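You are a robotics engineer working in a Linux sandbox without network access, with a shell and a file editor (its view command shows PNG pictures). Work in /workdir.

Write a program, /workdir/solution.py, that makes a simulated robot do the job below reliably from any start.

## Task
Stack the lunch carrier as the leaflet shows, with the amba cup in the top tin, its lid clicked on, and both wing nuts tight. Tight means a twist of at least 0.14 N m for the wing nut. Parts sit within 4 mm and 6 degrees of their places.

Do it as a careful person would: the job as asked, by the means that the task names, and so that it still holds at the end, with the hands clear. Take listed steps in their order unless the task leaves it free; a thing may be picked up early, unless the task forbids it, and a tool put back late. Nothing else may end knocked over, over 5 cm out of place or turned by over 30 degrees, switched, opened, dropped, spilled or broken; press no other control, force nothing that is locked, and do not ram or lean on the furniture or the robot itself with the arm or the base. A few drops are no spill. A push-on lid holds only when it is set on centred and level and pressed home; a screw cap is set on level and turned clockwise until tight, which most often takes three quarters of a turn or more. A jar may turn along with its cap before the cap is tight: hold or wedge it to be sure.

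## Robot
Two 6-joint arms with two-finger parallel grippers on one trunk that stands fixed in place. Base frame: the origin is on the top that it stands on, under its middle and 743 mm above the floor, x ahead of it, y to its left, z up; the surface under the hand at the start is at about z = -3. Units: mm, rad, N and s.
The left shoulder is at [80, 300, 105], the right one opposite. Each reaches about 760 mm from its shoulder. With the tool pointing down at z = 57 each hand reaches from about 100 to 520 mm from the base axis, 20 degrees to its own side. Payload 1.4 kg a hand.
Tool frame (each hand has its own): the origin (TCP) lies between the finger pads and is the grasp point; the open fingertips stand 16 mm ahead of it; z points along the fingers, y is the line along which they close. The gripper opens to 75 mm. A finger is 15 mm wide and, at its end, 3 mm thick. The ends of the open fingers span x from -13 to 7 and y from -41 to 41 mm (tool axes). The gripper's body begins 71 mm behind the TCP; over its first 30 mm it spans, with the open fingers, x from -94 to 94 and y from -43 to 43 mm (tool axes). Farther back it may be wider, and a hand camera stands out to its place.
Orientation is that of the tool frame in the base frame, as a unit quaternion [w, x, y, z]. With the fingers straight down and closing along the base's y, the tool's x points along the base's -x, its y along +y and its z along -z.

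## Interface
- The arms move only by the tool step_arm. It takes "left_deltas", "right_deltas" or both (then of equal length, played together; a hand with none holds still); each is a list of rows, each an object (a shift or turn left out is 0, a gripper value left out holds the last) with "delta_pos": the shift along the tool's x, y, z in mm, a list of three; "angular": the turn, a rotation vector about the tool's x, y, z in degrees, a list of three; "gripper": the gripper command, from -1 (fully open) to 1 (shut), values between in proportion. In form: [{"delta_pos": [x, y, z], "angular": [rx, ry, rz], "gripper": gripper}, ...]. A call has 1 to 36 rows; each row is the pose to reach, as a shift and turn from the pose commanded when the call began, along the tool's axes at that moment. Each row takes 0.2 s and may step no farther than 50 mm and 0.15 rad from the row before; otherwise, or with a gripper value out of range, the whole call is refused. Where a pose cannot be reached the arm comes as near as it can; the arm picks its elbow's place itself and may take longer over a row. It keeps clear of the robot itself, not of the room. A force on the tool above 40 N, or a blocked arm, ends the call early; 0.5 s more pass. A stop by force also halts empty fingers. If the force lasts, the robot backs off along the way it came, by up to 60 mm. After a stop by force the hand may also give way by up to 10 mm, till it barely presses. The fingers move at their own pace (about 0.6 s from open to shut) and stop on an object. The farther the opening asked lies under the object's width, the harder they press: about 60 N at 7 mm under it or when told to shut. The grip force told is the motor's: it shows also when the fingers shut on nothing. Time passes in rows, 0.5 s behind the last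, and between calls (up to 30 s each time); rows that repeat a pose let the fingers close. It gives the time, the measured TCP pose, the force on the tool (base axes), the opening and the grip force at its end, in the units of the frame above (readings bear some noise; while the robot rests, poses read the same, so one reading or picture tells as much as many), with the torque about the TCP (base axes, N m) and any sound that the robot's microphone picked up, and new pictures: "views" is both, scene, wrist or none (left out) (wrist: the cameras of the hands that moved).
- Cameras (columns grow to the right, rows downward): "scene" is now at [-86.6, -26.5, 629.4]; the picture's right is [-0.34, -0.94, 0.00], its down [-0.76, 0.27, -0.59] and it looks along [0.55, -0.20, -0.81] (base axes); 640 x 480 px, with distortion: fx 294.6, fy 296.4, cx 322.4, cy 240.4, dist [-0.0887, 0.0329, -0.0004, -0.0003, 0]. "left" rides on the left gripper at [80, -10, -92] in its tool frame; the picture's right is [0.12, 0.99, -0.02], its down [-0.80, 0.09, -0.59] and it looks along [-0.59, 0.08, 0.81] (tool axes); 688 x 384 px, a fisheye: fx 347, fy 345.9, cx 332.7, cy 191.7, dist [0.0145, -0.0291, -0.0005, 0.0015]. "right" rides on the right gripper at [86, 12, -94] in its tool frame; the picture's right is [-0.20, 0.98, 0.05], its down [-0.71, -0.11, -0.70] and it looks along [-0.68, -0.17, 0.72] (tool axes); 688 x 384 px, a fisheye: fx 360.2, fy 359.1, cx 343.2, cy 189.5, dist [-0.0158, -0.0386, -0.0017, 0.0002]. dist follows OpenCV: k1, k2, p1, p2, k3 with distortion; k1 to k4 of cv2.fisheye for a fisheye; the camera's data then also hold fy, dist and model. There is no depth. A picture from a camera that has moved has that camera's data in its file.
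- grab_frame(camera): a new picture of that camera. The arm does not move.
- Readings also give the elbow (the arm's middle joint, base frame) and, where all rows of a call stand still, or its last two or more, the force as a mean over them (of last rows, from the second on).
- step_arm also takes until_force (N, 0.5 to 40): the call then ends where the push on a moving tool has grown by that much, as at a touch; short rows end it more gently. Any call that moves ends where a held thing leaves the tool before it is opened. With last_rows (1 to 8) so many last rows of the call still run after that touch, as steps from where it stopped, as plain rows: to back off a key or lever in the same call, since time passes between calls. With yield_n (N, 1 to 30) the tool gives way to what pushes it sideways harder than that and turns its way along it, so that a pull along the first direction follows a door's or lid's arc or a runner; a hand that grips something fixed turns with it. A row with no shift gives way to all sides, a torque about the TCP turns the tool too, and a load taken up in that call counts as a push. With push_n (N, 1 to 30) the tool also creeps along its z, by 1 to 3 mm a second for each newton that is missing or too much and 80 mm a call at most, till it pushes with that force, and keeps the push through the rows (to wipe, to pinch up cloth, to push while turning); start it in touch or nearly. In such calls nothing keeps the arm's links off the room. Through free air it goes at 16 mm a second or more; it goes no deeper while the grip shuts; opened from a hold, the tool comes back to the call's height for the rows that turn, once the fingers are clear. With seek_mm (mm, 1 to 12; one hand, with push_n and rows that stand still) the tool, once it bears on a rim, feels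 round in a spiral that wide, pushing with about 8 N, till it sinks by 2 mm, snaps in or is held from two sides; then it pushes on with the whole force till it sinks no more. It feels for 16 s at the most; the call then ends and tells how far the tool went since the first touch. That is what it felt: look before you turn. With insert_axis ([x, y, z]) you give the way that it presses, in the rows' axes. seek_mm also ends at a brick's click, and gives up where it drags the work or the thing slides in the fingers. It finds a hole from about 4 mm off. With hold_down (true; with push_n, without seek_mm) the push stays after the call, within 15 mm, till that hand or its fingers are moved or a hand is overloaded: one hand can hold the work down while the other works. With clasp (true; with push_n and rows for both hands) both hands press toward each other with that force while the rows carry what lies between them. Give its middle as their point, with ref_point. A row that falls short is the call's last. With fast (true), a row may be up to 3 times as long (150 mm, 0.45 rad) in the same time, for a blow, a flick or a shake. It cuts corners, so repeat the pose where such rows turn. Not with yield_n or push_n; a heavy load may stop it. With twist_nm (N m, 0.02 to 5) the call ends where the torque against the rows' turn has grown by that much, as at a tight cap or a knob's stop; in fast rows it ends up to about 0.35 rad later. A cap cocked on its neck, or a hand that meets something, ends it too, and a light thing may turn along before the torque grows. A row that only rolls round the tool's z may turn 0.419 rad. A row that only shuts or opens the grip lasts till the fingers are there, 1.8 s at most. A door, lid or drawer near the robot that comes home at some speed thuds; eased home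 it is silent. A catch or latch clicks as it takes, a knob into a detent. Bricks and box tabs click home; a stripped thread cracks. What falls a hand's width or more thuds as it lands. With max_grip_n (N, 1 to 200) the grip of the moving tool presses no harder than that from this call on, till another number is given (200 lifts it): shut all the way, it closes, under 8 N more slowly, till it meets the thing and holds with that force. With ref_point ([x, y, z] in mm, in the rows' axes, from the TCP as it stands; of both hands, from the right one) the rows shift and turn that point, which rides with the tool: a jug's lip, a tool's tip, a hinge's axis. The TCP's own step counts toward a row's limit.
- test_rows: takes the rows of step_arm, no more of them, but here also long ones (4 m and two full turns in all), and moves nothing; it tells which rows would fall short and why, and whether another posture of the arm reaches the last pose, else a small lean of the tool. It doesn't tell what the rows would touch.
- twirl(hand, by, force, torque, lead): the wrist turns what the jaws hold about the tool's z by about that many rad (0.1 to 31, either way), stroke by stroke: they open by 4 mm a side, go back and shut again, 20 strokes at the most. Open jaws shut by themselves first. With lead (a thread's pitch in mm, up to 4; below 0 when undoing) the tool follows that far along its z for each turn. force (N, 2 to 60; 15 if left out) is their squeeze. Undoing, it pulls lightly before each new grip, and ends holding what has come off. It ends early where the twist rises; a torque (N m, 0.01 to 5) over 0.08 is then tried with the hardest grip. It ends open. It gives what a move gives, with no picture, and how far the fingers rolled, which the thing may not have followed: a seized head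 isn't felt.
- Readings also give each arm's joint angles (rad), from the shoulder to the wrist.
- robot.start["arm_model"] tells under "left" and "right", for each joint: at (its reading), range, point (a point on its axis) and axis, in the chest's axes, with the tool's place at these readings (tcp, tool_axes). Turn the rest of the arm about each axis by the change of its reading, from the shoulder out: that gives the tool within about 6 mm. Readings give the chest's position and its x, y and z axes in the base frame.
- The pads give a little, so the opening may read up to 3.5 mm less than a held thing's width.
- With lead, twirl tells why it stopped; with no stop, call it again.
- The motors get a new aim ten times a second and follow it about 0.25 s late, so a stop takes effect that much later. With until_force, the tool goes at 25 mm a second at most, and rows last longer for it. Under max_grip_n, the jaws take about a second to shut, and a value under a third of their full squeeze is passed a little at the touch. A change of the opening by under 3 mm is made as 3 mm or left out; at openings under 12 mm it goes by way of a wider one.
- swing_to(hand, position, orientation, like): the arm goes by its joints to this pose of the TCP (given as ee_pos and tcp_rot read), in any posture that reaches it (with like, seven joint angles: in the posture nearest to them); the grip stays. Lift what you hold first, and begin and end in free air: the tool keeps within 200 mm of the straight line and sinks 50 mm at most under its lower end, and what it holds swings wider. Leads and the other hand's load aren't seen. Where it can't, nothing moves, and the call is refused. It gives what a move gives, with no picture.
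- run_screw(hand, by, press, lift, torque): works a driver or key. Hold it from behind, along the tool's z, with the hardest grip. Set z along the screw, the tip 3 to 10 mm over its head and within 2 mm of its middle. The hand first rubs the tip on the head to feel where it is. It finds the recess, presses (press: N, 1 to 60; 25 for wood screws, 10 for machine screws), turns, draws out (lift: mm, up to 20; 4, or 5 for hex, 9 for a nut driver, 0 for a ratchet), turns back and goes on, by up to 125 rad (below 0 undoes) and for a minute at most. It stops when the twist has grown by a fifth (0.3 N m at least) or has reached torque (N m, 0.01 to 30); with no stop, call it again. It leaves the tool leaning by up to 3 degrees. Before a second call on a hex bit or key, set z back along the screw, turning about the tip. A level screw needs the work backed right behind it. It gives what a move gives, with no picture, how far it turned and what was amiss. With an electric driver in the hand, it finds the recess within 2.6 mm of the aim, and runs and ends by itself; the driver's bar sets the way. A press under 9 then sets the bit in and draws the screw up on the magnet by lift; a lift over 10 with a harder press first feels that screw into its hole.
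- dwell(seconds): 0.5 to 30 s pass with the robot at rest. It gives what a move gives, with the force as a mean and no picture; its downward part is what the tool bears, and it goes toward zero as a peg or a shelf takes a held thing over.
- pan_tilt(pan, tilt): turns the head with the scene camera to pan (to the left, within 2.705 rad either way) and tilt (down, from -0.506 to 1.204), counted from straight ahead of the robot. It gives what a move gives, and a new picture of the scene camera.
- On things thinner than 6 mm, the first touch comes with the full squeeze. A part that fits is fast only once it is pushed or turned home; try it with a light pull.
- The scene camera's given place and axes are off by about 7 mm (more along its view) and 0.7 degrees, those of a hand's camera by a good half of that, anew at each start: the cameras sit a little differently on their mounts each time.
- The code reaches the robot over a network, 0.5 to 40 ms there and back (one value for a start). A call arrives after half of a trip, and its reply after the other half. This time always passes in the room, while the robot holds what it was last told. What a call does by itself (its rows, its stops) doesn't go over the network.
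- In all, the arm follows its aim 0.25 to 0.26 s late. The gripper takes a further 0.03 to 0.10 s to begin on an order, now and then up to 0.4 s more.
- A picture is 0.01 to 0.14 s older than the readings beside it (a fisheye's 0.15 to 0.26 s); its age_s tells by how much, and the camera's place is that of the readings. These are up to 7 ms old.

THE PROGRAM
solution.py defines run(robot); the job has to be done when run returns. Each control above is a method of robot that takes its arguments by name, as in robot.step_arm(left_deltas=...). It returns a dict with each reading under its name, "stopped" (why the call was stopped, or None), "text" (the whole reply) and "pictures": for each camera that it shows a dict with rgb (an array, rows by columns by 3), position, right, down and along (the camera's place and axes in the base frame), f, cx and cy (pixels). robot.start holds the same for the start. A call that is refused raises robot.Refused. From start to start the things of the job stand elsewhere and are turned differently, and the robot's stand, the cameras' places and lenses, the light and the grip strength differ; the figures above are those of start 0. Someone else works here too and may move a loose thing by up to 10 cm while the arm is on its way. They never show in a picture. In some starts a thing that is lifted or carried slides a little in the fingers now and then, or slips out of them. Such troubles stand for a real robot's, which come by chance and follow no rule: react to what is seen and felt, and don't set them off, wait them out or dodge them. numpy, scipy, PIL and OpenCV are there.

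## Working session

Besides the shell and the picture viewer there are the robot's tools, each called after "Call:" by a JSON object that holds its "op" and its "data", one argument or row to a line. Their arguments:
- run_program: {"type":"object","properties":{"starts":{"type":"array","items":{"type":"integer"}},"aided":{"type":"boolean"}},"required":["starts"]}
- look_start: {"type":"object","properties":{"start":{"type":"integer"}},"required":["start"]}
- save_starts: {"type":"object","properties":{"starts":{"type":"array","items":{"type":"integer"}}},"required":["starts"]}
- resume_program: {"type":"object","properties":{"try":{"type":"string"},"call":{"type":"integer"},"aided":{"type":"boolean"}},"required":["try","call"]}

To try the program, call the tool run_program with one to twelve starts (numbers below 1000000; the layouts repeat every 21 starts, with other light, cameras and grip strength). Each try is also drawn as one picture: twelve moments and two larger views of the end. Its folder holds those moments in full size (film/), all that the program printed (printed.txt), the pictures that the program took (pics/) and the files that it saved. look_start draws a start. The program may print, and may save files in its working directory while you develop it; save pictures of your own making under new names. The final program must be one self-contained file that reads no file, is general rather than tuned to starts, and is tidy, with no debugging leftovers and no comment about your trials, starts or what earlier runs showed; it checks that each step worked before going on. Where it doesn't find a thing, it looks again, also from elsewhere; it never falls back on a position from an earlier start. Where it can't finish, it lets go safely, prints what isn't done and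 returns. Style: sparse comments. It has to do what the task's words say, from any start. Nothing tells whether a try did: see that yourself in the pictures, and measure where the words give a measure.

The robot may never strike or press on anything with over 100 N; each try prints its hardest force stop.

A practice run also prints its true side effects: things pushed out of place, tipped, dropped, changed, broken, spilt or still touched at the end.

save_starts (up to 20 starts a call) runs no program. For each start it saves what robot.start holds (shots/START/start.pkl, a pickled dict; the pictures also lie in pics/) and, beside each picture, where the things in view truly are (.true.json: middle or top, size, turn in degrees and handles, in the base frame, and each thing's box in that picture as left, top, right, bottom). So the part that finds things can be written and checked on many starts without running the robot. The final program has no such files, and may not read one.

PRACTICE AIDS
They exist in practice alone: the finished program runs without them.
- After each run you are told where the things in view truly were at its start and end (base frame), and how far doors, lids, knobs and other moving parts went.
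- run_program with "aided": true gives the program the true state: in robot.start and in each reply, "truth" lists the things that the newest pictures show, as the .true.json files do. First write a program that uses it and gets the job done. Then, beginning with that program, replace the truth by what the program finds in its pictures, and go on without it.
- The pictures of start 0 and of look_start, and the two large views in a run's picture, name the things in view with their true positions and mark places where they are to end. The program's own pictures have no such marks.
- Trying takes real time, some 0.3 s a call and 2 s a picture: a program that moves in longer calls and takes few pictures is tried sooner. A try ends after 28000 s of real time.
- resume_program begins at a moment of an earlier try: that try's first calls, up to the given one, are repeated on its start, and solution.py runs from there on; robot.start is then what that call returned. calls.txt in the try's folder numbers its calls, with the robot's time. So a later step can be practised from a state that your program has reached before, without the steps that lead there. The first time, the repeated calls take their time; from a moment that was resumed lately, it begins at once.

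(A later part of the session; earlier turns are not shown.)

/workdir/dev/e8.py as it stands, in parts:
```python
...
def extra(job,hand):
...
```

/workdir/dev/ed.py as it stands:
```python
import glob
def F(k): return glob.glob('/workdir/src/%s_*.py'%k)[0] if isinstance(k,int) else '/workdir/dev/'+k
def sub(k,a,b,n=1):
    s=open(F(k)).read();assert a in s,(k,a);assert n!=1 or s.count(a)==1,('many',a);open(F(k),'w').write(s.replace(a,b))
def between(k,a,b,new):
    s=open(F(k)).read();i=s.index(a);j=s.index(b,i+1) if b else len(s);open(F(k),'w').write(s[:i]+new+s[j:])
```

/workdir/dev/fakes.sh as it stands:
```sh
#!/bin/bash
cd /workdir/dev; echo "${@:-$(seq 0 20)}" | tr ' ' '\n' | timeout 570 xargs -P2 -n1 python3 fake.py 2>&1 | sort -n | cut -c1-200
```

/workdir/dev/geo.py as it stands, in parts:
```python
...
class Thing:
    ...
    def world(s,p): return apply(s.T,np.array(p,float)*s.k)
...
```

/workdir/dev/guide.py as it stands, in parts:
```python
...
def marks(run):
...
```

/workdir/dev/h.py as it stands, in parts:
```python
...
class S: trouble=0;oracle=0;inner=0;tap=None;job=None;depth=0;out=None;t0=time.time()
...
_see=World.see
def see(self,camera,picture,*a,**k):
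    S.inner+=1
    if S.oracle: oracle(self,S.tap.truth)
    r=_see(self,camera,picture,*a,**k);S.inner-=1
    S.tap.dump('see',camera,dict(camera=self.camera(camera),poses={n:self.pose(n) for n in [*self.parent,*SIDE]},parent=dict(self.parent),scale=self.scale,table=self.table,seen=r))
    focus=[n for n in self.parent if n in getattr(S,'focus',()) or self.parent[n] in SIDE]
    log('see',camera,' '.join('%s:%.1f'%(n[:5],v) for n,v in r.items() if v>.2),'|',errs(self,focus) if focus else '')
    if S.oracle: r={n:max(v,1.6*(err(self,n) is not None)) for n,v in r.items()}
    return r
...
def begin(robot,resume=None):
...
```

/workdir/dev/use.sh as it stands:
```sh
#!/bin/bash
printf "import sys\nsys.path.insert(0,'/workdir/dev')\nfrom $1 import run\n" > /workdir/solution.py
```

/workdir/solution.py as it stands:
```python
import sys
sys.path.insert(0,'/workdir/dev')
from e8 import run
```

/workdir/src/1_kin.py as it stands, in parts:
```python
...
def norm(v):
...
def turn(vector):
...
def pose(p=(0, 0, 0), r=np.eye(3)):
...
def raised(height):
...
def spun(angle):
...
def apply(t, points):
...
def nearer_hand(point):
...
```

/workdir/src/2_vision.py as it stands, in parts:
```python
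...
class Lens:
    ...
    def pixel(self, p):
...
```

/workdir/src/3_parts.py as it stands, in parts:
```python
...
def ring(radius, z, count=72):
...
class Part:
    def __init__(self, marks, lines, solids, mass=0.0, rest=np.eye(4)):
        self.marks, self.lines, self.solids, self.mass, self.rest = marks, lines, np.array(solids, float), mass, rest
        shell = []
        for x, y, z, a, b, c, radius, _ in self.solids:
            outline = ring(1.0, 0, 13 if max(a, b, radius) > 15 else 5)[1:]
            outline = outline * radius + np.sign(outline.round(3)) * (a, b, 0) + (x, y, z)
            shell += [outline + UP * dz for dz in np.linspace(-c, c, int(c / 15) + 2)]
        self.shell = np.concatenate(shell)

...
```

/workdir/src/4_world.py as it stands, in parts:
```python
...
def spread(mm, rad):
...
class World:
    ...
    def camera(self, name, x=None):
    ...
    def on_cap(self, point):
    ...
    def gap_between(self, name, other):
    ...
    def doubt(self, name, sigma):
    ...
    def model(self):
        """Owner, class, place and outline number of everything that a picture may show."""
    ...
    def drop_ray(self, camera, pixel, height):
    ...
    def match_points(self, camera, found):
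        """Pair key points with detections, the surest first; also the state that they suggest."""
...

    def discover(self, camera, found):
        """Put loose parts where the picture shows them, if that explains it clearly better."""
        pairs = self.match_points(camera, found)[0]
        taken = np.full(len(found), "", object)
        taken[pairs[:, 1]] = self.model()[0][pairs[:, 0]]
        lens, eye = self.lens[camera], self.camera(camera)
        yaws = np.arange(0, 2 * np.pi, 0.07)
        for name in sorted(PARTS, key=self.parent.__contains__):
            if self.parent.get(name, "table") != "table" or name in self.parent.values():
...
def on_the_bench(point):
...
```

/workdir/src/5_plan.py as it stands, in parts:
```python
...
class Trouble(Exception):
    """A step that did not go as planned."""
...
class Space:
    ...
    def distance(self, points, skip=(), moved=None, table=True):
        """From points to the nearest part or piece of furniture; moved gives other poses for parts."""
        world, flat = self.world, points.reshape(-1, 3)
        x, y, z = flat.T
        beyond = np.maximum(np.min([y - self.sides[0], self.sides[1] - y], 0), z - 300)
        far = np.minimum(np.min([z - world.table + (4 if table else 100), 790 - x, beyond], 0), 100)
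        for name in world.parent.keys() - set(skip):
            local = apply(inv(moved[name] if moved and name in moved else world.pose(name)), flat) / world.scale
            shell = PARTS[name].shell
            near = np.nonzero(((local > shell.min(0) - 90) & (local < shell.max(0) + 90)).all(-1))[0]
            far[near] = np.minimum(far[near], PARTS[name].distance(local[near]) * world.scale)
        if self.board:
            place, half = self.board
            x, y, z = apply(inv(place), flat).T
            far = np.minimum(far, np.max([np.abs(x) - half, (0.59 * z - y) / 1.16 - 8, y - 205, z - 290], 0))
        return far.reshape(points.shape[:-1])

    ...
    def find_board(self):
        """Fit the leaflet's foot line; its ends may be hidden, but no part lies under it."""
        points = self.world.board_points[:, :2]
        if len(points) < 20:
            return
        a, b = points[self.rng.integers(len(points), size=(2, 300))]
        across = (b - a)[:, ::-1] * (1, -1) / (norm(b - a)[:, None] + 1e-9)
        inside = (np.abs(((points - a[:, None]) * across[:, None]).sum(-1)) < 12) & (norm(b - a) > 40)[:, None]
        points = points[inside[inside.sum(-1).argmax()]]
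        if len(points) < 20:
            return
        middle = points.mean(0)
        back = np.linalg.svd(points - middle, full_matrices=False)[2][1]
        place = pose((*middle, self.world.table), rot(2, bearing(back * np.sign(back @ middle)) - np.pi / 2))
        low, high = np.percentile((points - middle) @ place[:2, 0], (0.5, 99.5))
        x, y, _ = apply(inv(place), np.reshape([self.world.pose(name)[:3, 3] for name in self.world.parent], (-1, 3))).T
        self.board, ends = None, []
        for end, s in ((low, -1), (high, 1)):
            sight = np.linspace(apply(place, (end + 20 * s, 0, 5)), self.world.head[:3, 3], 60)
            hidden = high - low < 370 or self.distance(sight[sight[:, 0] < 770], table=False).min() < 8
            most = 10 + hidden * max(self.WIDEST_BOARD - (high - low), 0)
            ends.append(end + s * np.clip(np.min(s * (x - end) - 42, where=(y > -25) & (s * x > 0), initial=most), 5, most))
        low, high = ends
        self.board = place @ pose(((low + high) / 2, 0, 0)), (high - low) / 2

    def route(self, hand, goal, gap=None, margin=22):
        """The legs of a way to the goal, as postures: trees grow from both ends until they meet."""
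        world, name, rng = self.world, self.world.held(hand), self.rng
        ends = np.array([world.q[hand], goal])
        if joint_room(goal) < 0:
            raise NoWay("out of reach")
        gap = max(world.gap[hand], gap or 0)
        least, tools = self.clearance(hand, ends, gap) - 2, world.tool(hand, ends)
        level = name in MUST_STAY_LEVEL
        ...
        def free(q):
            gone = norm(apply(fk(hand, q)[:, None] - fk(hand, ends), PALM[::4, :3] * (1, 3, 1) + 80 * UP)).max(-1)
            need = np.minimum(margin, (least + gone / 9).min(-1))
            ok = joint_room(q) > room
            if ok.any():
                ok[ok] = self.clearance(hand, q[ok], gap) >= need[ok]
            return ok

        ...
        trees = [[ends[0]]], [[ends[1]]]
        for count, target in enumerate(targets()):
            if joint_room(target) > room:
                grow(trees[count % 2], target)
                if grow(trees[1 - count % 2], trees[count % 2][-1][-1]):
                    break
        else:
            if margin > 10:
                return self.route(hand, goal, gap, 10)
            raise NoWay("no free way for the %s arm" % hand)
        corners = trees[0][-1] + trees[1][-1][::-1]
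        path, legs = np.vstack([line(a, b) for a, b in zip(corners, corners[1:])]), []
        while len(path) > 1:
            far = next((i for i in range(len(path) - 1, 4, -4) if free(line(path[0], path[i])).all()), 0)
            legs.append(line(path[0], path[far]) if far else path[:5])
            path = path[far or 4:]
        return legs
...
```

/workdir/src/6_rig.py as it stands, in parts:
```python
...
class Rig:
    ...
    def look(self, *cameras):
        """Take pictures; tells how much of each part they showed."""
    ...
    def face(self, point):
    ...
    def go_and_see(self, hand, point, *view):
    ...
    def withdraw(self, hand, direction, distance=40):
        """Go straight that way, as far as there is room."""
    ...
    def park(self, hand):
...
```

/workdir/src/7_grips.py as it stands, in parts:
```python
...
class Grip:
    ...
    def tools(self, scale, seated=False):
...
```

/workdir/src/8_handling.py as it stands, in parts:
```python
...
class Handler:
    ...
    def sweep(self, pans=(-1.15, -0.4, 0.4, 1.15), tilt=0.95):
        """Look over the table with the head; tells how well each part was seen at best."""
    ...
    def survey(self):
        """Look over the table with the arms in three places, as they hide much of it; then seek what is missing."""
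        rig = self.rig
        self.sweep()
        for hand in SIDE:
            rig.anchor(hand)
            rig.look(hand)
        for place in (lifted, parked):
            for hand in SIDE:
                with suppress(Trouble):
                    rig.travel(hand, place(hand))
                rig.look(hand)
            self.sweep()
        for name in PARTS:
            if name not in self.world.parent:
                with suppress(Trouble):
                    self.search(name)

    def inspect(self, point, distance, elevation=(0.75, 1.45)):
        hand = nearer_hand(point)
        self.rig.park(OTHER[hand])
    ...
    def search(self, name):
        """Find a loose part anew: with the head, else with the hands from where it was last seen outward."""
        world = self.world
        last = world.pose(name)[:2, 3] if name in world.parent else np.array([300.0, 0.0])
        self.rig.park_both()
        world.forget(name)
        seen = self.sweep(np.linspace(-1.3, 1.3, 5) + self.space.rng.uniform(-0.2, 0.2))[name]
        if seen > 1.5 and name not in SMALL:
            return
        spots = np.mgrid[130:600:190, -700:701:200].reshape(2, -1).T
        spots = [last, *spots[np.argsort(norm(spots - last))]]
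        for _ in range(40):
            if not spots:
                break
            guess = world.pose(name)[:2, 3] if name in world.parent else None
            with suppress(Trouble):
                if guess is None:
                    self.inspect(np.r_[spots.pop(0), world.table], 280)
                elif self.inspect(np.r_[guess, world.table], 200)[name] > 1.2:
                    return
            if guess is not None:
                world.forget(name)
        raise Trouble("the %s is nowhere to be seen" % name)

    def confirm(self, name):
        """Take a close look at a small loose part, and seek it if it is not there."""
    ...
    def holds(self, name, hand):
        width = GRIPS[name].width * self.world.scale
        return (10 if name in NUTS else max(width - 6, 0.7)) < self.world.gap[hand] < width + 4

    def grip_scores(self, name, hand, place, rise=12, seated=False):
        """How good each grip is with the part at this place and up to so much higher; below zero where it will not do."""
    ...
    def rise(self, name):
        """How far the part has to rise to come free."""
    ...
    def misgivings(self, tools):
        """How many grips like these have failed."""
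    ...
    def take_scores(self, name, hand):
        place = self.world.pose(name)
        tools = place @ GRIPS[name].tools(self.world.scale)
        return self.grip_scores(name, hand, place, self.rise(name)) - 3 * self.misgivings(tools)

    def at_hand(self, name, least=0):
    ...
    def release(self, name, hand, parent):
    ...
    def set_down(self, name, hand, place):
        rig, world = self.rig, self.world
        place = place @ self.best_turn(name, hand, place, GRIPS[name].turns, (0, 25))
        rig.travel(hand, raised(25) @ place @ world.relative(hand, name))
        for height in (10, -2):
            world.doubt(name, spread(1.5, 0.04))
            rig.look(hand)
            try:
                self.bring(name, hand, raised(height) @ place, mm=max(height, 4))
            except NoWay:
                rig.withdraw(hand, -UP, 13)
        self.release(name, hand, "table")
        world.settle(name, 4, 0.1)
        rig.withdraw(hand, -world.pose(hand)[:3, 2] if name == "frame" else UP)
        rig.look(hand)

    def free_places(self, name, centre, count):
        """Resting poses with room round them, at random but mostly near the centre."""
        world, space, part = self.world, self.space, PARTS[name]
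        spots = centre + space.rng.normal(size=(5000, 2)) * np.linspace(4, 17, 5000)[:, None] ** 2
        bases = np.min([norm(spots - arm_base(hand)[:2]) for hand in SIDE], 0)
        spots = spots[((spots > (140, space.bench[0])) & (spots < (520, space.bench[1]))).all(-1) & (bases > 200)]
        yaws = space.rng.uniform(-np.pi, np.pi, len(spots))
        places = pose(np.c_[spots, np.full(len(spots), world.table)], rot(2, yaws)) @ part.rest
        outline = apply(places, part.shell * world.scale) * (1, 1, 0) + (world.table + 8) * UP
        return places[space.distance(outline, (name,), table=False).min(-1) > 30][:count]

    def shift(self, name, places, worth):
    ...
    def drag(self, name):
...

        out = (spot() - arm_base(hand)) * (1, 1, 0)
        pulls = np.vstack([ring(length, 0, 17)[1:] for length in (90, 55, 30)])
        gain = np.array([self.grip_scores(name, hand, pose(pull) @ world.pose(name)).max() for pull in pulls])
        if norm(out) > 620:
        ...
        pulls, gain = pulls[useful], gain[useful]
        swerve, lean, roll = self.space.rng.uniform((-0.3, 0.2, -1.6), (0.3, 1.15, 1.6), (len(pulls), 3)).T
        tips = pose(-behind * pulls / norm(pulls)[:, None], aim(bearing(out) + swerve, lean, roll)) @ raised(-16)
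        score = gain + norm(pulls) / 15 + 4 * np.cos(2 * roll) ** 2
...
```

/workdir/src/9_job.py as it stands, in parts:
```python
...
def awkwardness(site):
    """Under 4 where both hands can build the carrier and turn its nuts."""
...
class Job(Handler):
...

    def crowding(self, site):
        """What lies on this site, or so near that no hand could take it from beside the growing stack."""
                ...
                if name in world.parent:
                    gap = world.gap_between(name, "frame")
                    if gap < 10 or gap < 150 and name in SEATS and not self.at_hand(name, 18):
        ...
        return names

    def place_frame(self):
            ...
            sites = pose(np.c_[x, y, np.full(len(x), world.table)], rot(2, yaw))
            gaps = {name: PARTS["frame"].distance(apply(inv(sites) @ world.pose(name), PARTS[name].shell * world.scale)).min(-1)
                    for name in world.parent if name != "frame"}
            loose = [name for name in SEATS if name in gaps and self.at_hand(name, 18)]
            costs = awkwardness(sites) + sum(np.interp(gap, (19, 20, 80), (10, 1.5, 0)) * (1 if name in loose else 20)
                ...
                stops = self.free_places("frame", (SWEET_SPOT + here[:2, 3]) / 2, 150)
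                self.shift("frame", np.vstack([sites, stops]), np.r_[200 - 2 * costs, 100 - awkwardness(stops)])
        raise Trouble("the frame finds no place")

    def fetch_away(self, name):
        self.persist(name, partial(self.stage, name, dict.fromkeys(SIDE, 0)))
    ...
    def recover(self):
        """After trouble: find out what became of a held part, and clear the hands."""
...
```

```bash
cd /workdir/dev; python3 - <<'EOF'
from ed import *
sub(3,"outline = ring(1.0, 0, 13 if max(a, b, radius) > 15 else 5)[1:]","outline = ring(1.0, 0, 25 if radius > 50 else 13 if max(a, b, radius) > 15 else 5)[1:]")
sub(3,"self.shell = np.concatenate(shell)","self.shell = np.unique(np.concatenate(shell).round(2), axis=0)")
between(4,"    def discover(self","    def see(self",'''    def fit_loose(self, name, camera, found, score, spot):
        """How well the key points and the outline fit the part with its first mark at the spot, and its place and turn."""
        part, lens, view = PARTS[name], self.lens[camera], inv(self.camera(camera))
        zoom = lens.focal[0] / norm(apply(view, spot))
        labels = np.array([CLASSES.index(label) for label, _ in part.marks])
        shape = apply(part.rest, [point for _, point in part.marks]) * self.scale
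        yaws = np.arange(0, 2 * np.pi, 0.07)
        places = pose(spot) @ spun(yaws) @ pose(-shape[0])
        miss = norm(lens.pixel(apply(view @ places, shape))[:, :, None] - found[:, 1:3])
        slop = 1.5 + (2 + 0.06 * norm(shape - shape[0])[:, None]) * zoom
        fit = (np.exp(-(miss / slop) ** 2 / 2) * score * (labels[:, None] == found[:, 0])).max(-1).sum(-1)
        best, outline = fit.argmax(), 0.0
        for label, line in part.lines[:1]:
            edge = found[found[:, 0] == CLASSES.index(label), 1:3]
            miss = norm(lens.pixel(apply(view @ places[best], line * self.scale))[:, None] - edge)
            outline = min(2 * (miss < 2.5 + 3 * zoom).any(-1).mean(), 1)
        return fit[best], outline, places[best, :3, 3], yaws[best]

    def plausible(self, name, spot, eye):
        """Whether the part could lie at this spot and be seen there."""
        way = (eye - spot) / norm(eye - spot)
        if name in NUTS and "block" in self.parent:
            if PARTS["block"].distance(apply(inv(self.pose("block")), np.linspace(spot, spot + 80 * way, 20))).min() < -3:
                return False
        strayed = name in self.parent and norm(spot - self.pose(name)[:3, 3]) > 150
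        return on_the_bench(spot) and way[2] > 0.3 and not strayed

    def discover(self, camera, found):
        """Put loose parts where the picture shows them, if that explains it clearly better."""
        pairs = self.match_points(camera, found)[0]
        taken = np.full(len(found), "", object)
        taken[pairs[:, 1]] = self.model()[0][pairs[:, 0]]
        for name in sorted(PARTS, key=self.parent.__contains__):
            if self.parent.get(name, "table") != "table" or name in self.parent.values():
                continue
            (label, mark), known = PARTS[name].marks[0], name in self.parent
            score = found[:, 3] * ((taken == "") | (taken == name))
            best = score[taken == name].sum() + 0.45, None
            for row in np.nonzero((found[:, 0] == CLASSES.index(label)) & (score > 0))[0]:
                spot = self.drop_ray(camera, found[row, 1:3], apply(PARTS[name].rest, mark)[2])
                if self.plausible(name, spot, self.camera(camera)[:3, 3]):
                    fit, outline, place, yaw = self.fit_loose(name, camera, found, score, spot)
                    merit = fit + outline * (not known)
                    if merit > best[0] and fit + outline > 1.2 * (known or score[row] < 0.45):
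                        best = merit, (row, place, yaw, fit - score[row] > 0.25)
            if best[1]:
                row, place, yaw, turned = best[1]
                self.lay(name, place, yaw, 15, 0.2 if turned else 0.9)
                taken[row] = name

''')
sub(5,'''            place, half = self.board
            x, y, z = apply(inv(place), flat).T
            far = np.minimum(far, np.max([np.abs(x) - half, (0.59 * z - y) / 1.16 - 8, y - 205, z - 290], 0))''',
'''            place, half, wall = self.board
            x, y, z = apply(inv(place), flat).T
            far = np.min([far, wall - y, np.max([np.abs(x) - half, (0.59 * z - y) / 1.16 - 8, z - 290], 0)], 0)''')
sub(5,'''(high - low) / 2
''','''(high - low) / 2, np.max(y + 70, initial=110)
''')
sub(5,'"""Fit the leaflet\'s foot line; its ends may be hidden, but no part lies under it."""','"""Fit the leaflet\'s foot line and the wall behind it; its ends may be hidden, but no part lies under it."""')
sub(5,"gap=None, margin=22):","gap=None, margin=34):")
sub(5,"(least + gone / 9).min(-1))","(least + gone * max(margin, 22) / 200).min(-1))")
sub(5,"return self.route(hand, goal, gap, 10)","return self.route(hand, goal, gap, max(margin - 12, 10))")
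sub(8,'''        for name in PARTS:
            if name not in self.world.parent:
                with suppress(Trouble):
                    self.search(name)
''','''        for name in PARTS:
            with suppress(Trouble):
                if name not in self.world.parent:
                    self.search(name)
                elif name in SMALL:
                    self.confirm(name)
''')
sub(8,'''        seen = self.sweep(np.linspace(-1.3, 1.3, 5) + self.space.rng.uniform(-0.2, 0.2))[name]
        if seen > 1.5 and name not in SMALL:
            return
        spots = np.mgrid[130:600:190, -700:701:200].reshape(2, -1).T
        spots = [last, *spots[np.argsort(norm(spots - last))]]
''','''        for pan, tilt in self.space.rng.uniform((-0.3, 0.7), (0.3, 1.1), (3, 2)):
            if self.sweep(np.linspace(-1.3, 1.3, 5) + pan, tilt)[name] > 1.5 and name not in SMALL:
                return
            if name in world.parent:
                break
        spots = np.mgrid[130:600:190, -700:701:200].reshape(2, -1).T
        spots = spots[self.space.distance(np.c_[spots, np.full(len(spots), 400)]) > 0]
        spots = [last, *spots[np.argsort(norm(spots - last))]]
''')
sub(8,"(10 if name in NUTS","(8 if name in NUTS")
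sub(8,'''        return self.grip_scores(name, hand, place, self.rise(name)) - 3 * self.misgivings(tools)
''','''        scores = self.grip_scores(name, hand, place, self.rise(name)) - 3 * self.misgivings(tools)
        if name in SMALL and scores.max() > 0:
            eyes = (tools[scores > 0] @ raised(-15) @ self.world.mount[hand])[:, :3, 3]
            sights = np.linspace(apply(place, 9 * UP), eyes, 20)[1:]
            scores[scores > 0] -= 6 * (self.space.distance(sights, (name,), table=False).min(0) < 3)
        return scores
''')
sub(8,'''        self.release(name, hand, "table")
''','''        world.doubt(name, spread(1.5, 0.04))
        rig.look(hand)
        if self.holds(name, hand) and apply(world.pose(name), PARTS[name].shell)[:, 2].min() > world.table + 9:
            rig.withdraw(hand, UP)
            raise Trouble("the %s does not come down on the table" % name)
        self.release(name, hand, "table")
''')
sub(8,'''        outline = apply(places, part.shell * world.scale) * (1, 1, 0) + (world.table + 8) * UP
        return places[space.distance(outline, (name,), table=False).min(-1) > 30][:count]
''','''        footprint = np.unique(apply(part.rest, part.shell * world.scale) * (1, 1, 0), axis=0)
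        for height in (8, EAR_Z):
            outline = apply(raised(height) @ places, footprint)
            places = places[space.distance(outline, (name,), table=False).min(-1) > 30]
        return places[:count] @ part.rest
''')
sub(8,"rot(2, yaws)) @ part.rest\n","rot(2, yaws))\n")
sub(8,"uniform((-0.3, 0.2, -1.6), (0.3, 1.15, 1.6), (len(pulls), 3)).T","uniform((-1, 0.1, -1.6), (1, 1.15, 1.6), (len(pulls), 3)).T\n        swerve *= 0.3 if norm(out) > 560 else 2")
sub(9,'''    def crowding(self, site):''','''    def site_gap(self, name, sites):
        """From the part to the frame standing at these sites, as seen from above."""
        points = apply(inv(sites) @ self.world.pose(name), PARTS[name].shell * self.world.scale)
        return PARTS["frame"].distance(points * (1, 1, 0)).min(-1)

    def crowding(self, site):''')
sub(9,'gap = world.gap_between(name, "frame")','gap = self.site_gap(name, site)')
sub(9,'''            gaps = {name: PARTS["frame"].distance(apply(inv(sites) @ world.pose(name), PARTS[name].shell * world.scale)).min(-1)
                    for name in world.parent if name != "frame"}
''','''            gaps = {name: self.site_gap(name, sites) for name in world.parent if name != "frame"}
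''')
sub(9,'''100 - awkwardness(stops)])
''','''100 - awkwardness(stops)])
                if self.rig.face(world.pose("frame")[:3, 3])["frame"] < 1:
                    raise Trouble("the frame is not to be seen")
''')
EOF
python3 build.py; time ./fakes.sh 0 1 2 3 4 5; cat /tmp/data/label32.log
```

```text
408130
0  851 picks 3 [314.  20.] 89 cpu91 
1  815 picks 1 [314.  20.] 89 cpu69 
2  824 picks 2 [358.  40.] 89 cpu72 
3  925 picks 4 [292.  60.] 89 cpu79 {'no place to look from'}
4  849 picks 2 [314.  80.] 89 cpu69 {'no place to look from'}
5  848 picks 2 [314.  -0.] 89 cpu78 
real	6m7.799s
user	7m22.858s
sys	0m22.731s
```

```bash
cd /workdir/dev; cat > e10.py <<'EOF'
from h import *
from e8 import extra
@guarded
def run(robot):
    S.oracle=1;job=begin(robot);w=job.world;U=np.random.default_rng().uniform
    job.survey()
    def views(name,n):
        p=w.pose(name)[:3,3];hand=nearer_hand(p);job.rig.park(OTHER[hand]);sights=[]
        for _ in range(n):
            el=U(.5,1.3)
            with suppress(NoWay): job.rig.go_and_see(hand,p+U(-25,25,3)*(1,1,0),U(115,240),(el,el+.15),sights[-2:]);extra(job,hand);sights.append(p-w.camera(hand)[:3,3])
    for n in NUTS:
        if n in w.parent: views(n,12 if w.on_cap(apply(w.pose(n),8*UP)) else 4)
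    if 'block' in w.parent: views('block',5)
    for n in NUTS:
        if n in w.parent and w.on_cap(apply(w.pose(n),8*UP)):
            with suppress(Trouble): job.fetch_away(n)
    views('cap',3);job.recover()
EOF
./use.sh e10; sleep 240; cat /tmp/data/label32.log; top -bn1 | head -12 | tail -6
```

```text
032.92 755 kept 493 bad 13
032.102 545 kept 313 bad 50
  PID USER      PR  NI    VIRT    RES    SHR S  %CPU  %MEM     TIME+ COMMAND
16048 agent     25   5  965152 662604  48372 R  94.2  16.2   5:54.81 python3.13
13039 agent     30  10  534212 225628  13812 R  49.6   5.5 103:57.85 python3.13
13040 agent     30  10  536600 228052  13812 R  49.6   5.6 104:02.28 python3.13
  406 root      20   0       0      0      0 I   5.0   0.0   6:40.77 kdamond.0
    1 root      10 -10   67224  14344   9992 S   0.0   0.4   3:54.25 process_a+
```

```bash
while pgrep -f '[l]abel.py' >/dev/null && [ $SECONDS -lt 570 ]; do sleep 5; done; cat /tmp/data/label32.log; free -m | head -2
```

```text
032.92 755 kept 493 bad 13
032.102 545 kept 313 bad 50
               total        used        free      shared  buff/cache   available
Mem:            3984        1415         173          17        2695        2569
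```

Call:
{"op": "run_program", "data": {
  "starts": [113,119,124,134,140,145,155,161,166],
  "aided": true
}}

```text
start 113: the program ran to its end; ended at 207 s after 113 calls; force stops 0; side effects: none; picture: runs/033_start113/film.png
truly, at the start (base frame, mm): carrier frame middle [299.0, 106.0, 104.0], turned 175.0 degrees; red stew tin middle [536.0, 420.0, 17.0], turned -177.0 degrees; green dolma tin middle [321.0, 482.0, 17.0], turned 10.0 degrees; blue rice tin middle [211.0, -155.0, 17.0], turned -29.0 degrees; cream salad tin middle [413.0, 240.0, 17.0], turned -78.0 degrees; amba cup middle [95.0, 139.0, 8.0], turned -54.0 degrees; steel carrier lid middle [240.0, 290.0, 9.0], turned -140.0 degrees; carrier handle middle [207.0, -457.0, 20.0], turned -118.0 degrees; yellow cup lid middle [584.0, -271.0, -1.0], turned -20.0 degrees; wing nut middle [594.0, -274.0, 10.0], turned -80.0 degrees; wing nut middle [324.0, -255.0, 1.0], turned -158.0 degrees; peg block middle [355.0, -363.0, 16.0], turned -109.0 degrees; lunch carrier leaflet middle [610.0, 55.0, 134.0], turned -93.0 degrees
truly, at the end (base frame, mm): carrier frame middle [299.0, 106.0, 104.0], turned 175.0 degrees; red stew tin middle [536.0, 420.0, 17.0], turned -177.0 degrees; green dolma tin middle [321.0, 482.0, 17.0], turned 10.0 degrees; blue rice tin middle [211.0, -155.0, 17.0], turned -29.0 degrees; cream salad tin middle [413.0, 240.0, 17.0], turned -78.0 degrees; amba cup middle [95.0, 139.0, 8.0], turned -54.0 degrees; steel carrier lid middle [240.0, 290.0, 9.0], turned -140.0 degrees; carrier handle middle [207.0, -457.0, 20.0], turned -118.0 degrees; yellow cup lid middle [587.0, -272.0, -1.0], turned -20.0 degrees; wing nut middle [513.0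, -251.0, 1.0], turned -116.0 degrees; peg block middle [355.0, -363.0, 16.0], turned -109.0 degrees
calls 113 cpu 29 real 229

start 119: the program ran to its end; ended at 212 s after 109 calls; force stops 0; side effects: none; picture: runs/033_start119/film.png
truly, at the start (base frame, mm): carrier frame middle [257.0, 142.0, 103.0], turned 9.0 degrees; red stew tin middle [197.0, -30.0, 20.0], turned -162.0 degrees; green dolma tin middle [238.0, 342.0, 20.0], turned 136.0 degrees; blue rice tin middle [461.0, 62.0, 20.0], turned 152.0 degrees; cream salad tin middle [633.0, 530.0, 20.0], turned 62.0 degrees; amba cup middle [449.0, -54.0, 11.0], turned -116.0 degrees; steel carrier lid middle [511.0, 259.0, 13.0], turned -88.0 degrees; carrier handle middle [392.0, 617.0, 23.0], turned 13.0 degrees; yellow cup lid middle [269.0, -151.0, 3.0], turned -19.0 degrees; wing nut middle [284.0, -315.0, 5.0], turned -125.0 degrees; wing nut middle [273.0, -172.0, 14.0], turned -78.0 degrees; peg block middle [348.0, -266.0, 9.0], turned -45.0 degrees; lunch carrier leaflet middle [680.0, 66.0, 135.0], turned -98.0 degrees
truly, at the end (base frame, mm): carrier frame middle [257.0, 142.0, 103.0], turned 9.0 degrees; red stew tin middle [197.0, -30.0, 20.0], turned -162.0 degrees; green dolma tin middle [238.0, 342.0, 20.0], turned 136.0 degrees; blue rice tin middle [461.0, 62.0, 20.0], turned 152.0 degrees; cream salad tin middle [633.0, 530.0, 20.0], turned 62.0 degrees; amba cup middle [449.0, -54.0, 11.0], turned -116.0 degrees; steel carrier lid middle [511.0, 259.0, 13.0], turned -88.0 degrees; carrier handle middle [392.0, 617.0, 23.0], turned 13.0 degrees; yellow cup lid middle [270.0, -152.0, 3.0], turned -19.0 degrees; peg block middle [348.0, -266.0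, 9.0], turned -45.0 degrees; myrtle sprig middle [185.0, -878.0, 103.0], turned -101.0 degrees
calls 109 cpu 33 real 246

start 124: the program ran to its end; ended at 224 s after 115 calls; force stops 0; side effects: none; picture: runs/033_start124/film.png
truly, at the start (base frame, mm): carrier frame middle [485.0, 141.0, 107.0], turned 145.0 degrees; red stew tin middle [372.0, 427.0, 22.0], turned -159.0 degrees; green dolma tin middle [209.0, 230.0, 22.0], turned -43.0 degrees; blue rice tin middle [617.0, 641.0, 22.0], turned 82.0 degrees; cream salad tin middle [145.0, -94.0, 22.0], turned -85.0 degrees; amba cup middle [578.0, -166.0, 13.0], turned 13.0 degrees; steel carrier lid middle [545.0, 391.0, 14.0], turned 78.0 degrees; carrier handle middle [455.0, -51.0, 25.0], turned 5.0 degrees; yellow cup lid middle [155.0, 93.0, 4.0], turned 42.0 degrees; wing nut middle [158.0, 81.0, 15.0], turned 60.0 degrees; wing nut middle [330.0, -279.0, 6.0], turned 89.0 degrees; peg block middle [479.0, -221.0, 10.0], turned -78.0 degrees
truly, at the end (base frame, mm): carrier frame middle [485.0, 141.0, 107.0], turned 145.0 degrees; red stew tin middle [372.0, 427.0, 22.0], turned -159.0 degrees; green dolma tin middle [209.0, 230.0, 22.0], turned -43.0 degrees; blue rice tin middle [617.0, 641.0, 22.0], turned 82.0 degrees; cream salad tin middle [145.0, -94.0, 22.0], turned -85.0 degrees; steel carrier lid middle [545.0, 391.0, 14.0], turned 78.0 degrees; carrier handle middle [455.0, -51.0, 25.0], turned 5.0 degrees; yellow cup lid middle [155.0, 92.0, 4.0], turned 42.0 degrees; wing nut middle [329.0, 181.0, 6.0], turned 10.0 degrees; wing nut middle [330.0, -279.0, 6.0], turned 89.0 degrees; myrtle sprig middle [241.0, -843.0, 102.0], turned -99.0 degrees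; peg block middle [479.0, -221.0, 10.0], turned -78.0 degrees; red candle middle [94.0, -814.0, 56.0], turned -99.0 degrees
calls 115 cpu 28 real 229

start 134: the program ran to its end; ended at 279 s after 140 calls; force stops 0; side effects: none; picture: runs/033_start134/film.png
truly, at the start (base frame, mm): carrier frame middle [299.0, 106.0, 104.0], turned 175.0 degrees; red stew tin middle [536.0, 420.0, 17.0], turned -177.0 degrees; green dolma tin middle [321.0, 482.0, 17.0], turned 10.0 degrees; blue rice tin middle [211.0, -155.0, 17.0], turned -29.0 degrees; cream salad tin middle [413.0, 240.0, 17.0], turned -78.0 degrees; amba cup middle [95.0, 139.0, 8.0], turned -54.0 degrees; steel carrier lid middle [240.0, 290.0, 9.0], turned -140.0 degrees; carrier handle middle [207.0, -457.0, 20.0], turned -118.0 degrees; yellow cup lid middle [584.0, -271.0, -1.0], turned -20.0 degrees; wing nut middle [594.0, -274.0, 10.0], turned -80.0 degrees; wing nut middle [324.0, -255.0, 1.0], turned -158.0 degrees; peg block middle [355.0, -363.0, 16.0], turned -109.0 degrees; lunch carrier leaflet middle [610.0, 55.0, 134.0], turned -93.0 degrees
truly, at the end (base frame, mm): carrier frame middle [299.0, 106.0, 104.0], turned 175.0 degrees; red stew tin middle [536.0, 420.0, 17.0], turned -177.0 degrees; green dolma tin middle [321.0, 482.0, 17.0], turned 10.0 degrees; cream salad tin middle [413.0, 240.0, 17.0], turned -78.0 degrees; amba cup middle [95.0, 139.0, 8.0], turned -54.0 degrees; steel carrier lid middle [240.0, 290.0, 9.0], turned -140.0 degrees; carrier handle middle [207.0, -457.0, 20.0], turned -118.0 degrees; yellow cup lid middle [585.0, -272.0, -1.0], turned -20.0 degrees; wing nut middle [501.0, -314.0, 1.0], turned -44.0 degrees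; peg block middle [355.0, -363.0, 16.0], turned -109.0 degrees
calls 140 cpu 42 real 290

start 140: the program ran to its end; ended at 222 s after 111 calls; force stops 0; side effects: none; picture: runs/033_start140/film.png
truly, at the start (base frame, mm): carrier frame middle [257.0, 142.0, 103.0], turned 9.0 degrees; red stew tin middle [197.0, -30.0, 20.0], turned -162.0 degrees; green dolma tin middle [238.0, 342.0, 20.0], turned 136.0 degrees; blue rice tin middle [461.0, 62.0, 20.0], turned 152.0 degrees; cream salad tin middle [633.0, 530.0, 20.0], turned 62.0 degrees; amba cup middle [449.0, -54.0, 11.0], turned -116.0 degrees; steel carrier lid middle [511.0, 259.0, 13.0], turned -88.0 degrees; carrier handle middle [392.0, 617.0, 23.0], turned 13.0 degrees; yellow cup lid middle [269.0, -151.0, 3.0], turned -19.0 degrees; wing nut middle [284.0, -315.0, 5.0], turned -125.0 degrees; wing nut middle [273.0, -172.0, 14.0], turned -78.0 degrees; peg block middle [348.0, -266.0, 9.0], turned -45.0 degrees; lunch carrier leaflet middle [680.0, 66.0, 135.0], turned -98.0 degrees
truly, at the end (base frame, mm): carrier frame middle [257.0, 142.0, 103.0], turned 9.0 degrees; red stew tin middle [197.0, -30.0, 20.0], turned -162.0 degrees; green dolma tin middle [238.0, 342.0, 20.0], turned 136.0 degrees; blue rice tin middle [461.0, 62.0, 20.0], turned 152.0 degrees; cream salad tin middle [633.0, 530.0, 20.0], turned 62.0 degrees; amba cup middle [449.0, -54.0, 11.0], turned -116.0 degrees; steel carrier lid middle [511.0, 259.0, 13.0], turned -88.0 degrees; carrier handle middle [392.0, 617.0, 23.0], turned 13.0 degrees; yellow cup lid middle [269.0, -151.0, 3.0], turned -18.0 degrees; peg block middle [348.0, -266.0, 9.0], turned -45.0 degrees; myrtle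 sprig middle [185.0, -878.0, 103.0], turned -101.0 degrees
calls 111 cpu 32 real 231

start 145: the program ran to its end; ended at 237 s after 120 calls; force stops 0; side effects: none; picture: runs/033_start145/film.png
truly, at the start (base frame, mm): carrier frame middle [485.0, 141.0, 107.0], turned 145.0 degrees; red stew tin middle [372.0, 427.0, 22.0], turned -159.0 degrees; green dolma tin middle [209.0, 230.0, 22.0], turned -43.0 degrees; blue rice tin middle [617.0, 641.0, 22.0], turned 82.0 degrees; cream salad tin middle [145.0, -94.0, 22.0], turned -85.0 degrees; amba cup middle [578.0, -166.0, 13.0], turned 13.0 degrees; steel carrier lid middle [545.0, 391.0, 14.0], turned 78.0 degrees; carrier handle middle [455.0, -51.0, 25.0], turned 5.0 degrees; yellow cup lid middle [155.0, 93.0, 4.0], turned 42.0 degrees; wing nut middle [158.0, 81.0, 15.0], turned 60.0 degrees; wing nut middle [330.0, -279.0, 6.0], turned 89.0 degrees; peg block middle [479.0, -221.0, 10.0], turned -78.0 degrees
truly, at the end (base frame, mm): carrier frame middle [485.0, 141.0, 107.0], turned 145.0 degrees; red stew tin middle [372.0, 427.0, 22.0], turned -159.0 degrees; green dolma tin middle [209.0, 230.0, 22.0], turned -43.0 degrees; blue rice tin middle [617.0, 641.0, 22.0], turned 82.0 degrees; cream salad tin middle [145.0, -94.0, 22.0], turned -85.0 degrees; amba cup middle [578.0, -166.0, 13.0], turned 13.0 degrees; steel carrier lid middle [545.0, 391.0, 14.0], turned 78.0 degrees; carrier handle middle [455.0, -51.0, 25.0], turned 5.0 degrees; yellow cup lid middle [154.0, 89.0, 4.0], turned 41.0 degrees; wing nut middle [344.0, 219.0, 6.0], turned 119.0 degrees; myrtle sprig middle [241.0, -843.0, 102.0], turned -99.0 degrees; red candle middle [94.0, -814.0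, 56.0], turned -99.0 degrees; peg block middle [479.0, -221.0, 10.0], turned -78.0 degrees
calls 120 cpu 29 real 244

start 155: the program ran to its end; ended at 209 s after 116 calls; force stops 0; side effects: none; picture: runs/033_start155/film.png
truly, at the start (base frame, mm): carrier frame middle [299.0, 106.0, 104.0], turned 175.0 degrees; red stew tin middle [536.0, 420.0, 17.0], turned -177.0 degrees; green dolma tin middle [321.0, 482.0, 17.0], turned 10.0 degrees; blue rice tin middle [211.0, -155.0, 17.0], turned -29.0 degrees; cream salad tin middle [413.0, 240.0, 17.0], turned -78.0 degrees; amba cup middle [95.0, 139.0, 8.0], turned -54.0 degrees; steel carrier lid middle [240.0, 290.0, 9.0], turned -140.0 degrees; carrier handle middle [207.0, -457.0, 20.0], turned -118.0 degrees; yellow cup lid middle [584.0, -271.0, -1.0], turned -20.0 degrees; wing nut middle [594.0, -274.0, 10.0], turned -80.0 degrees; wing nut middle [324.0, -255.0, 1.0], turned -158.0 degrees; peg block middle [355.0, -363.0, 16.0], turned -109.0 degrees; lunch carrier leaflet middle [610.0, 55.0, 134.0], turned -93.0 degrees
truly, at the end (base frame, mm): carrier frame middle [299.0, 106.0, 104.0], turned 175.0 degrees; red stew tin middle [536.0, 420.0, 17.0], turned -177.0 degrees; green dolma tin middle [321.0, 482.0, 17.0], turned 10.0 degrees; blue rice tin middle [211.0, -155.0, 17.0], turned -29.0 degrees; cream salad tin middle [413.0, 240.0, 17.0], turned -78.0 degrees; amba cup middle [95.0, 139.0, 8.0], turned -54.0 degrees; steel carrier lid middle [240.0, 290.0, 9.0], turned -140.0 degrees; carrier handle middle [207.0, -457.0, 20.0], turned -118.0 degrees; yellow cup lid middle [584.0, -273.0, -1.0], turned -19.0 degrees; wing nut middle [440.0, -294.0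, 1.0], turned -104.0 degrees; peg block middle [355.0, -363.0, 16.0], turned -109.0 degrees
calls 116 cpu 29 real 232

start 161: the program ran to its end; ended at 209 s after 109 calls; force stops 0; side effects: none; picture: runs/033_start161/film.png
truly, at the start (base frame, mm): carrier frame middle [257.0, 142.0, 103.0], turned 9.0 degrees; red stew tin middle [197.0, -30.0, 20.0], turned -162.0 degrees; green dolma tin middle [238.0, 342.0, 20.0], turned 136.0 degrees; blue rice tin middle [461.0, 62.0, 20.0], turned 152.0 degrees; cream salad tin middle [633.0, 530.0, 20.0], turned 62.0 degrees; amba cup middle [449.0, -54.0, 11.0], turned -116.0 degrees; steel carrier lid middle [511.0, 259.0, 13.0], turned -88.0 degrees; carrier handle middle [392.0, 617.0, 23.0], turned 13.0 degrees; yellow cup lid middle [269.0, -151.0, 3.0], turned -19.0 degrees; wing nut middle [284.0, -315.0, 5.0], turned -125.0 degrees; wing nut middle [273.0, -172.0, 14.0], turned -78.0 degrees; peg block middle [348.0, -266.0, 9.0], turned -45.0 degrees; lunch carrier leaflet middle [680.0, 66.0, 135.0], turned -98.0 degrees
truly, at the end (base frame, mm): carrier frame middle [257.0, 142.0, 103.0], turned 9.0 degrees; red stew tin middle [197.0, -30.0, 20.0], turned -162.0 degrees; green dolma tin middle [238.0, 342.0, 20.0], turned 136.0 degrees; blue rice tin middle [461.0, 62.0, 20.0], turned 152.0 degrees; cream salad tin middle [633.0, 530.0, 20.0], turned 62.0 degrees; amba cup middle [449.0, -54.0, 11.0], turned -116.0 degrees; steel carrier lid middle [511.0, 259.0, 13.0], turned -88.0 degrees; carrier handle middle [392.0, 617.0, 23.0], turned 13.0 degrees; yellow cup lid middle [270.0, -153.0, 3.0], turned -19.0 degrees; myrtle sprig middle [185.0, -878.0,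 103.0], turned -101.0 degrees
calls 109 cpu 31 real 236

start 166: the program ran to its end; ended at 229 s after 113 calls; force stops 0; side effects: none; picture: runs/033_start166/film.png
truly, at the start (base frame, mm): carrier frame middle [485.0, 141.0, 107.0], turned 145.0 degrees; red stew tin middle [372.0, 427.0, 22.0], turned -159.0 degrees; green dolma tin middle [209.0, 230.0, 22.0], turned -43.0 degrees; blue rice tin middle [617.0, 641.0, 22.0], turned 82.0 degrees; cream salad tin middle [145.0, -94.0, 22.0], turned -85.0 degrees; amba cup middle [578.0, -166.0, 13.0], turned 13.0 degrees; steel carrier lid middle [545.0, 391.0, 14.0], turned 78.0 degrees; carrier handle middle [455.0, -51.0, 25.0], turned 5.0 degrees; yellow cup lid middle [155.0, 93.0, 4.0], turned 42.0 degrees; wing nut middle [158.0, 81.0, 15.0], turned 60.0 degrees; wing nut middle [330.0, -279.0, 6.0], turned 89.0 degrees; peg block middle [479.0, -221.0, 10.0], turned -78.0 degrees
truly, at the end (base frame, mm): carrier frame middle [485.0, 141.0, 107.0], turned 145.0 degrees; red stew tin middle [372.0, 427.0, 22.0], turned -159.0 degrees; green dolma tin middle [209.0, 230.0, 22.0], turned -43.0 degrees; blue rice tin middle [617.0, 641.0, 22.0], turned 82.0 degrees; cream salad tin middle [145.0, -94.0, 22.0], turned -85.0 degrees; steel carrier lid middle [545.0, 391.0, 14.0], turned 78.0 degrees; carrier handle middle [455.0, -51.0, 25.0], turned 5.0 degrees; yellow cup lid middle [154.0, 92.0, 4.0], turned 42.0 degrees; wing nut middle [351.0, 202.0, 6.0], turned -5.0 degrees; wing nut middle [330.0, -279.0, 6.0], turned 89.0 degrees; myrtle sprig middle [241.0, -843.0, 102.0], turned -99.0 degrees; red candle middle [94.0, -814.0, 56.0], turned -99.0 degrees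; peg block middle [479.0, -221.0, 10.0], turned -78.0 degrees; myrtle sprig middle [229.0, -921.0, 102.0], turned -99.0 degrees
calls 113 cpu 25 real 231
```

```bash
cd /workdir/dev; (nohup bash -c 'while pgrep -f "[l]abel.py 032" >/dev/null; do sleep 5; done; nice -n 5 python3 lab""el.py 033.113 033.119 033.124 033.134 033.140 033.145 033.155 033.161 033.166' > /tmp/data/label33.log 2>&1 &); ./use.sh e8; cat /tmp/data/label32.log; ps aux | grep '[l]abel' | cut -c1-150
```

```text
032.92 755 kept 493 bad 13
032.102 545 kept 313 bad 50
032.90 404 kept 248 bad 9
```

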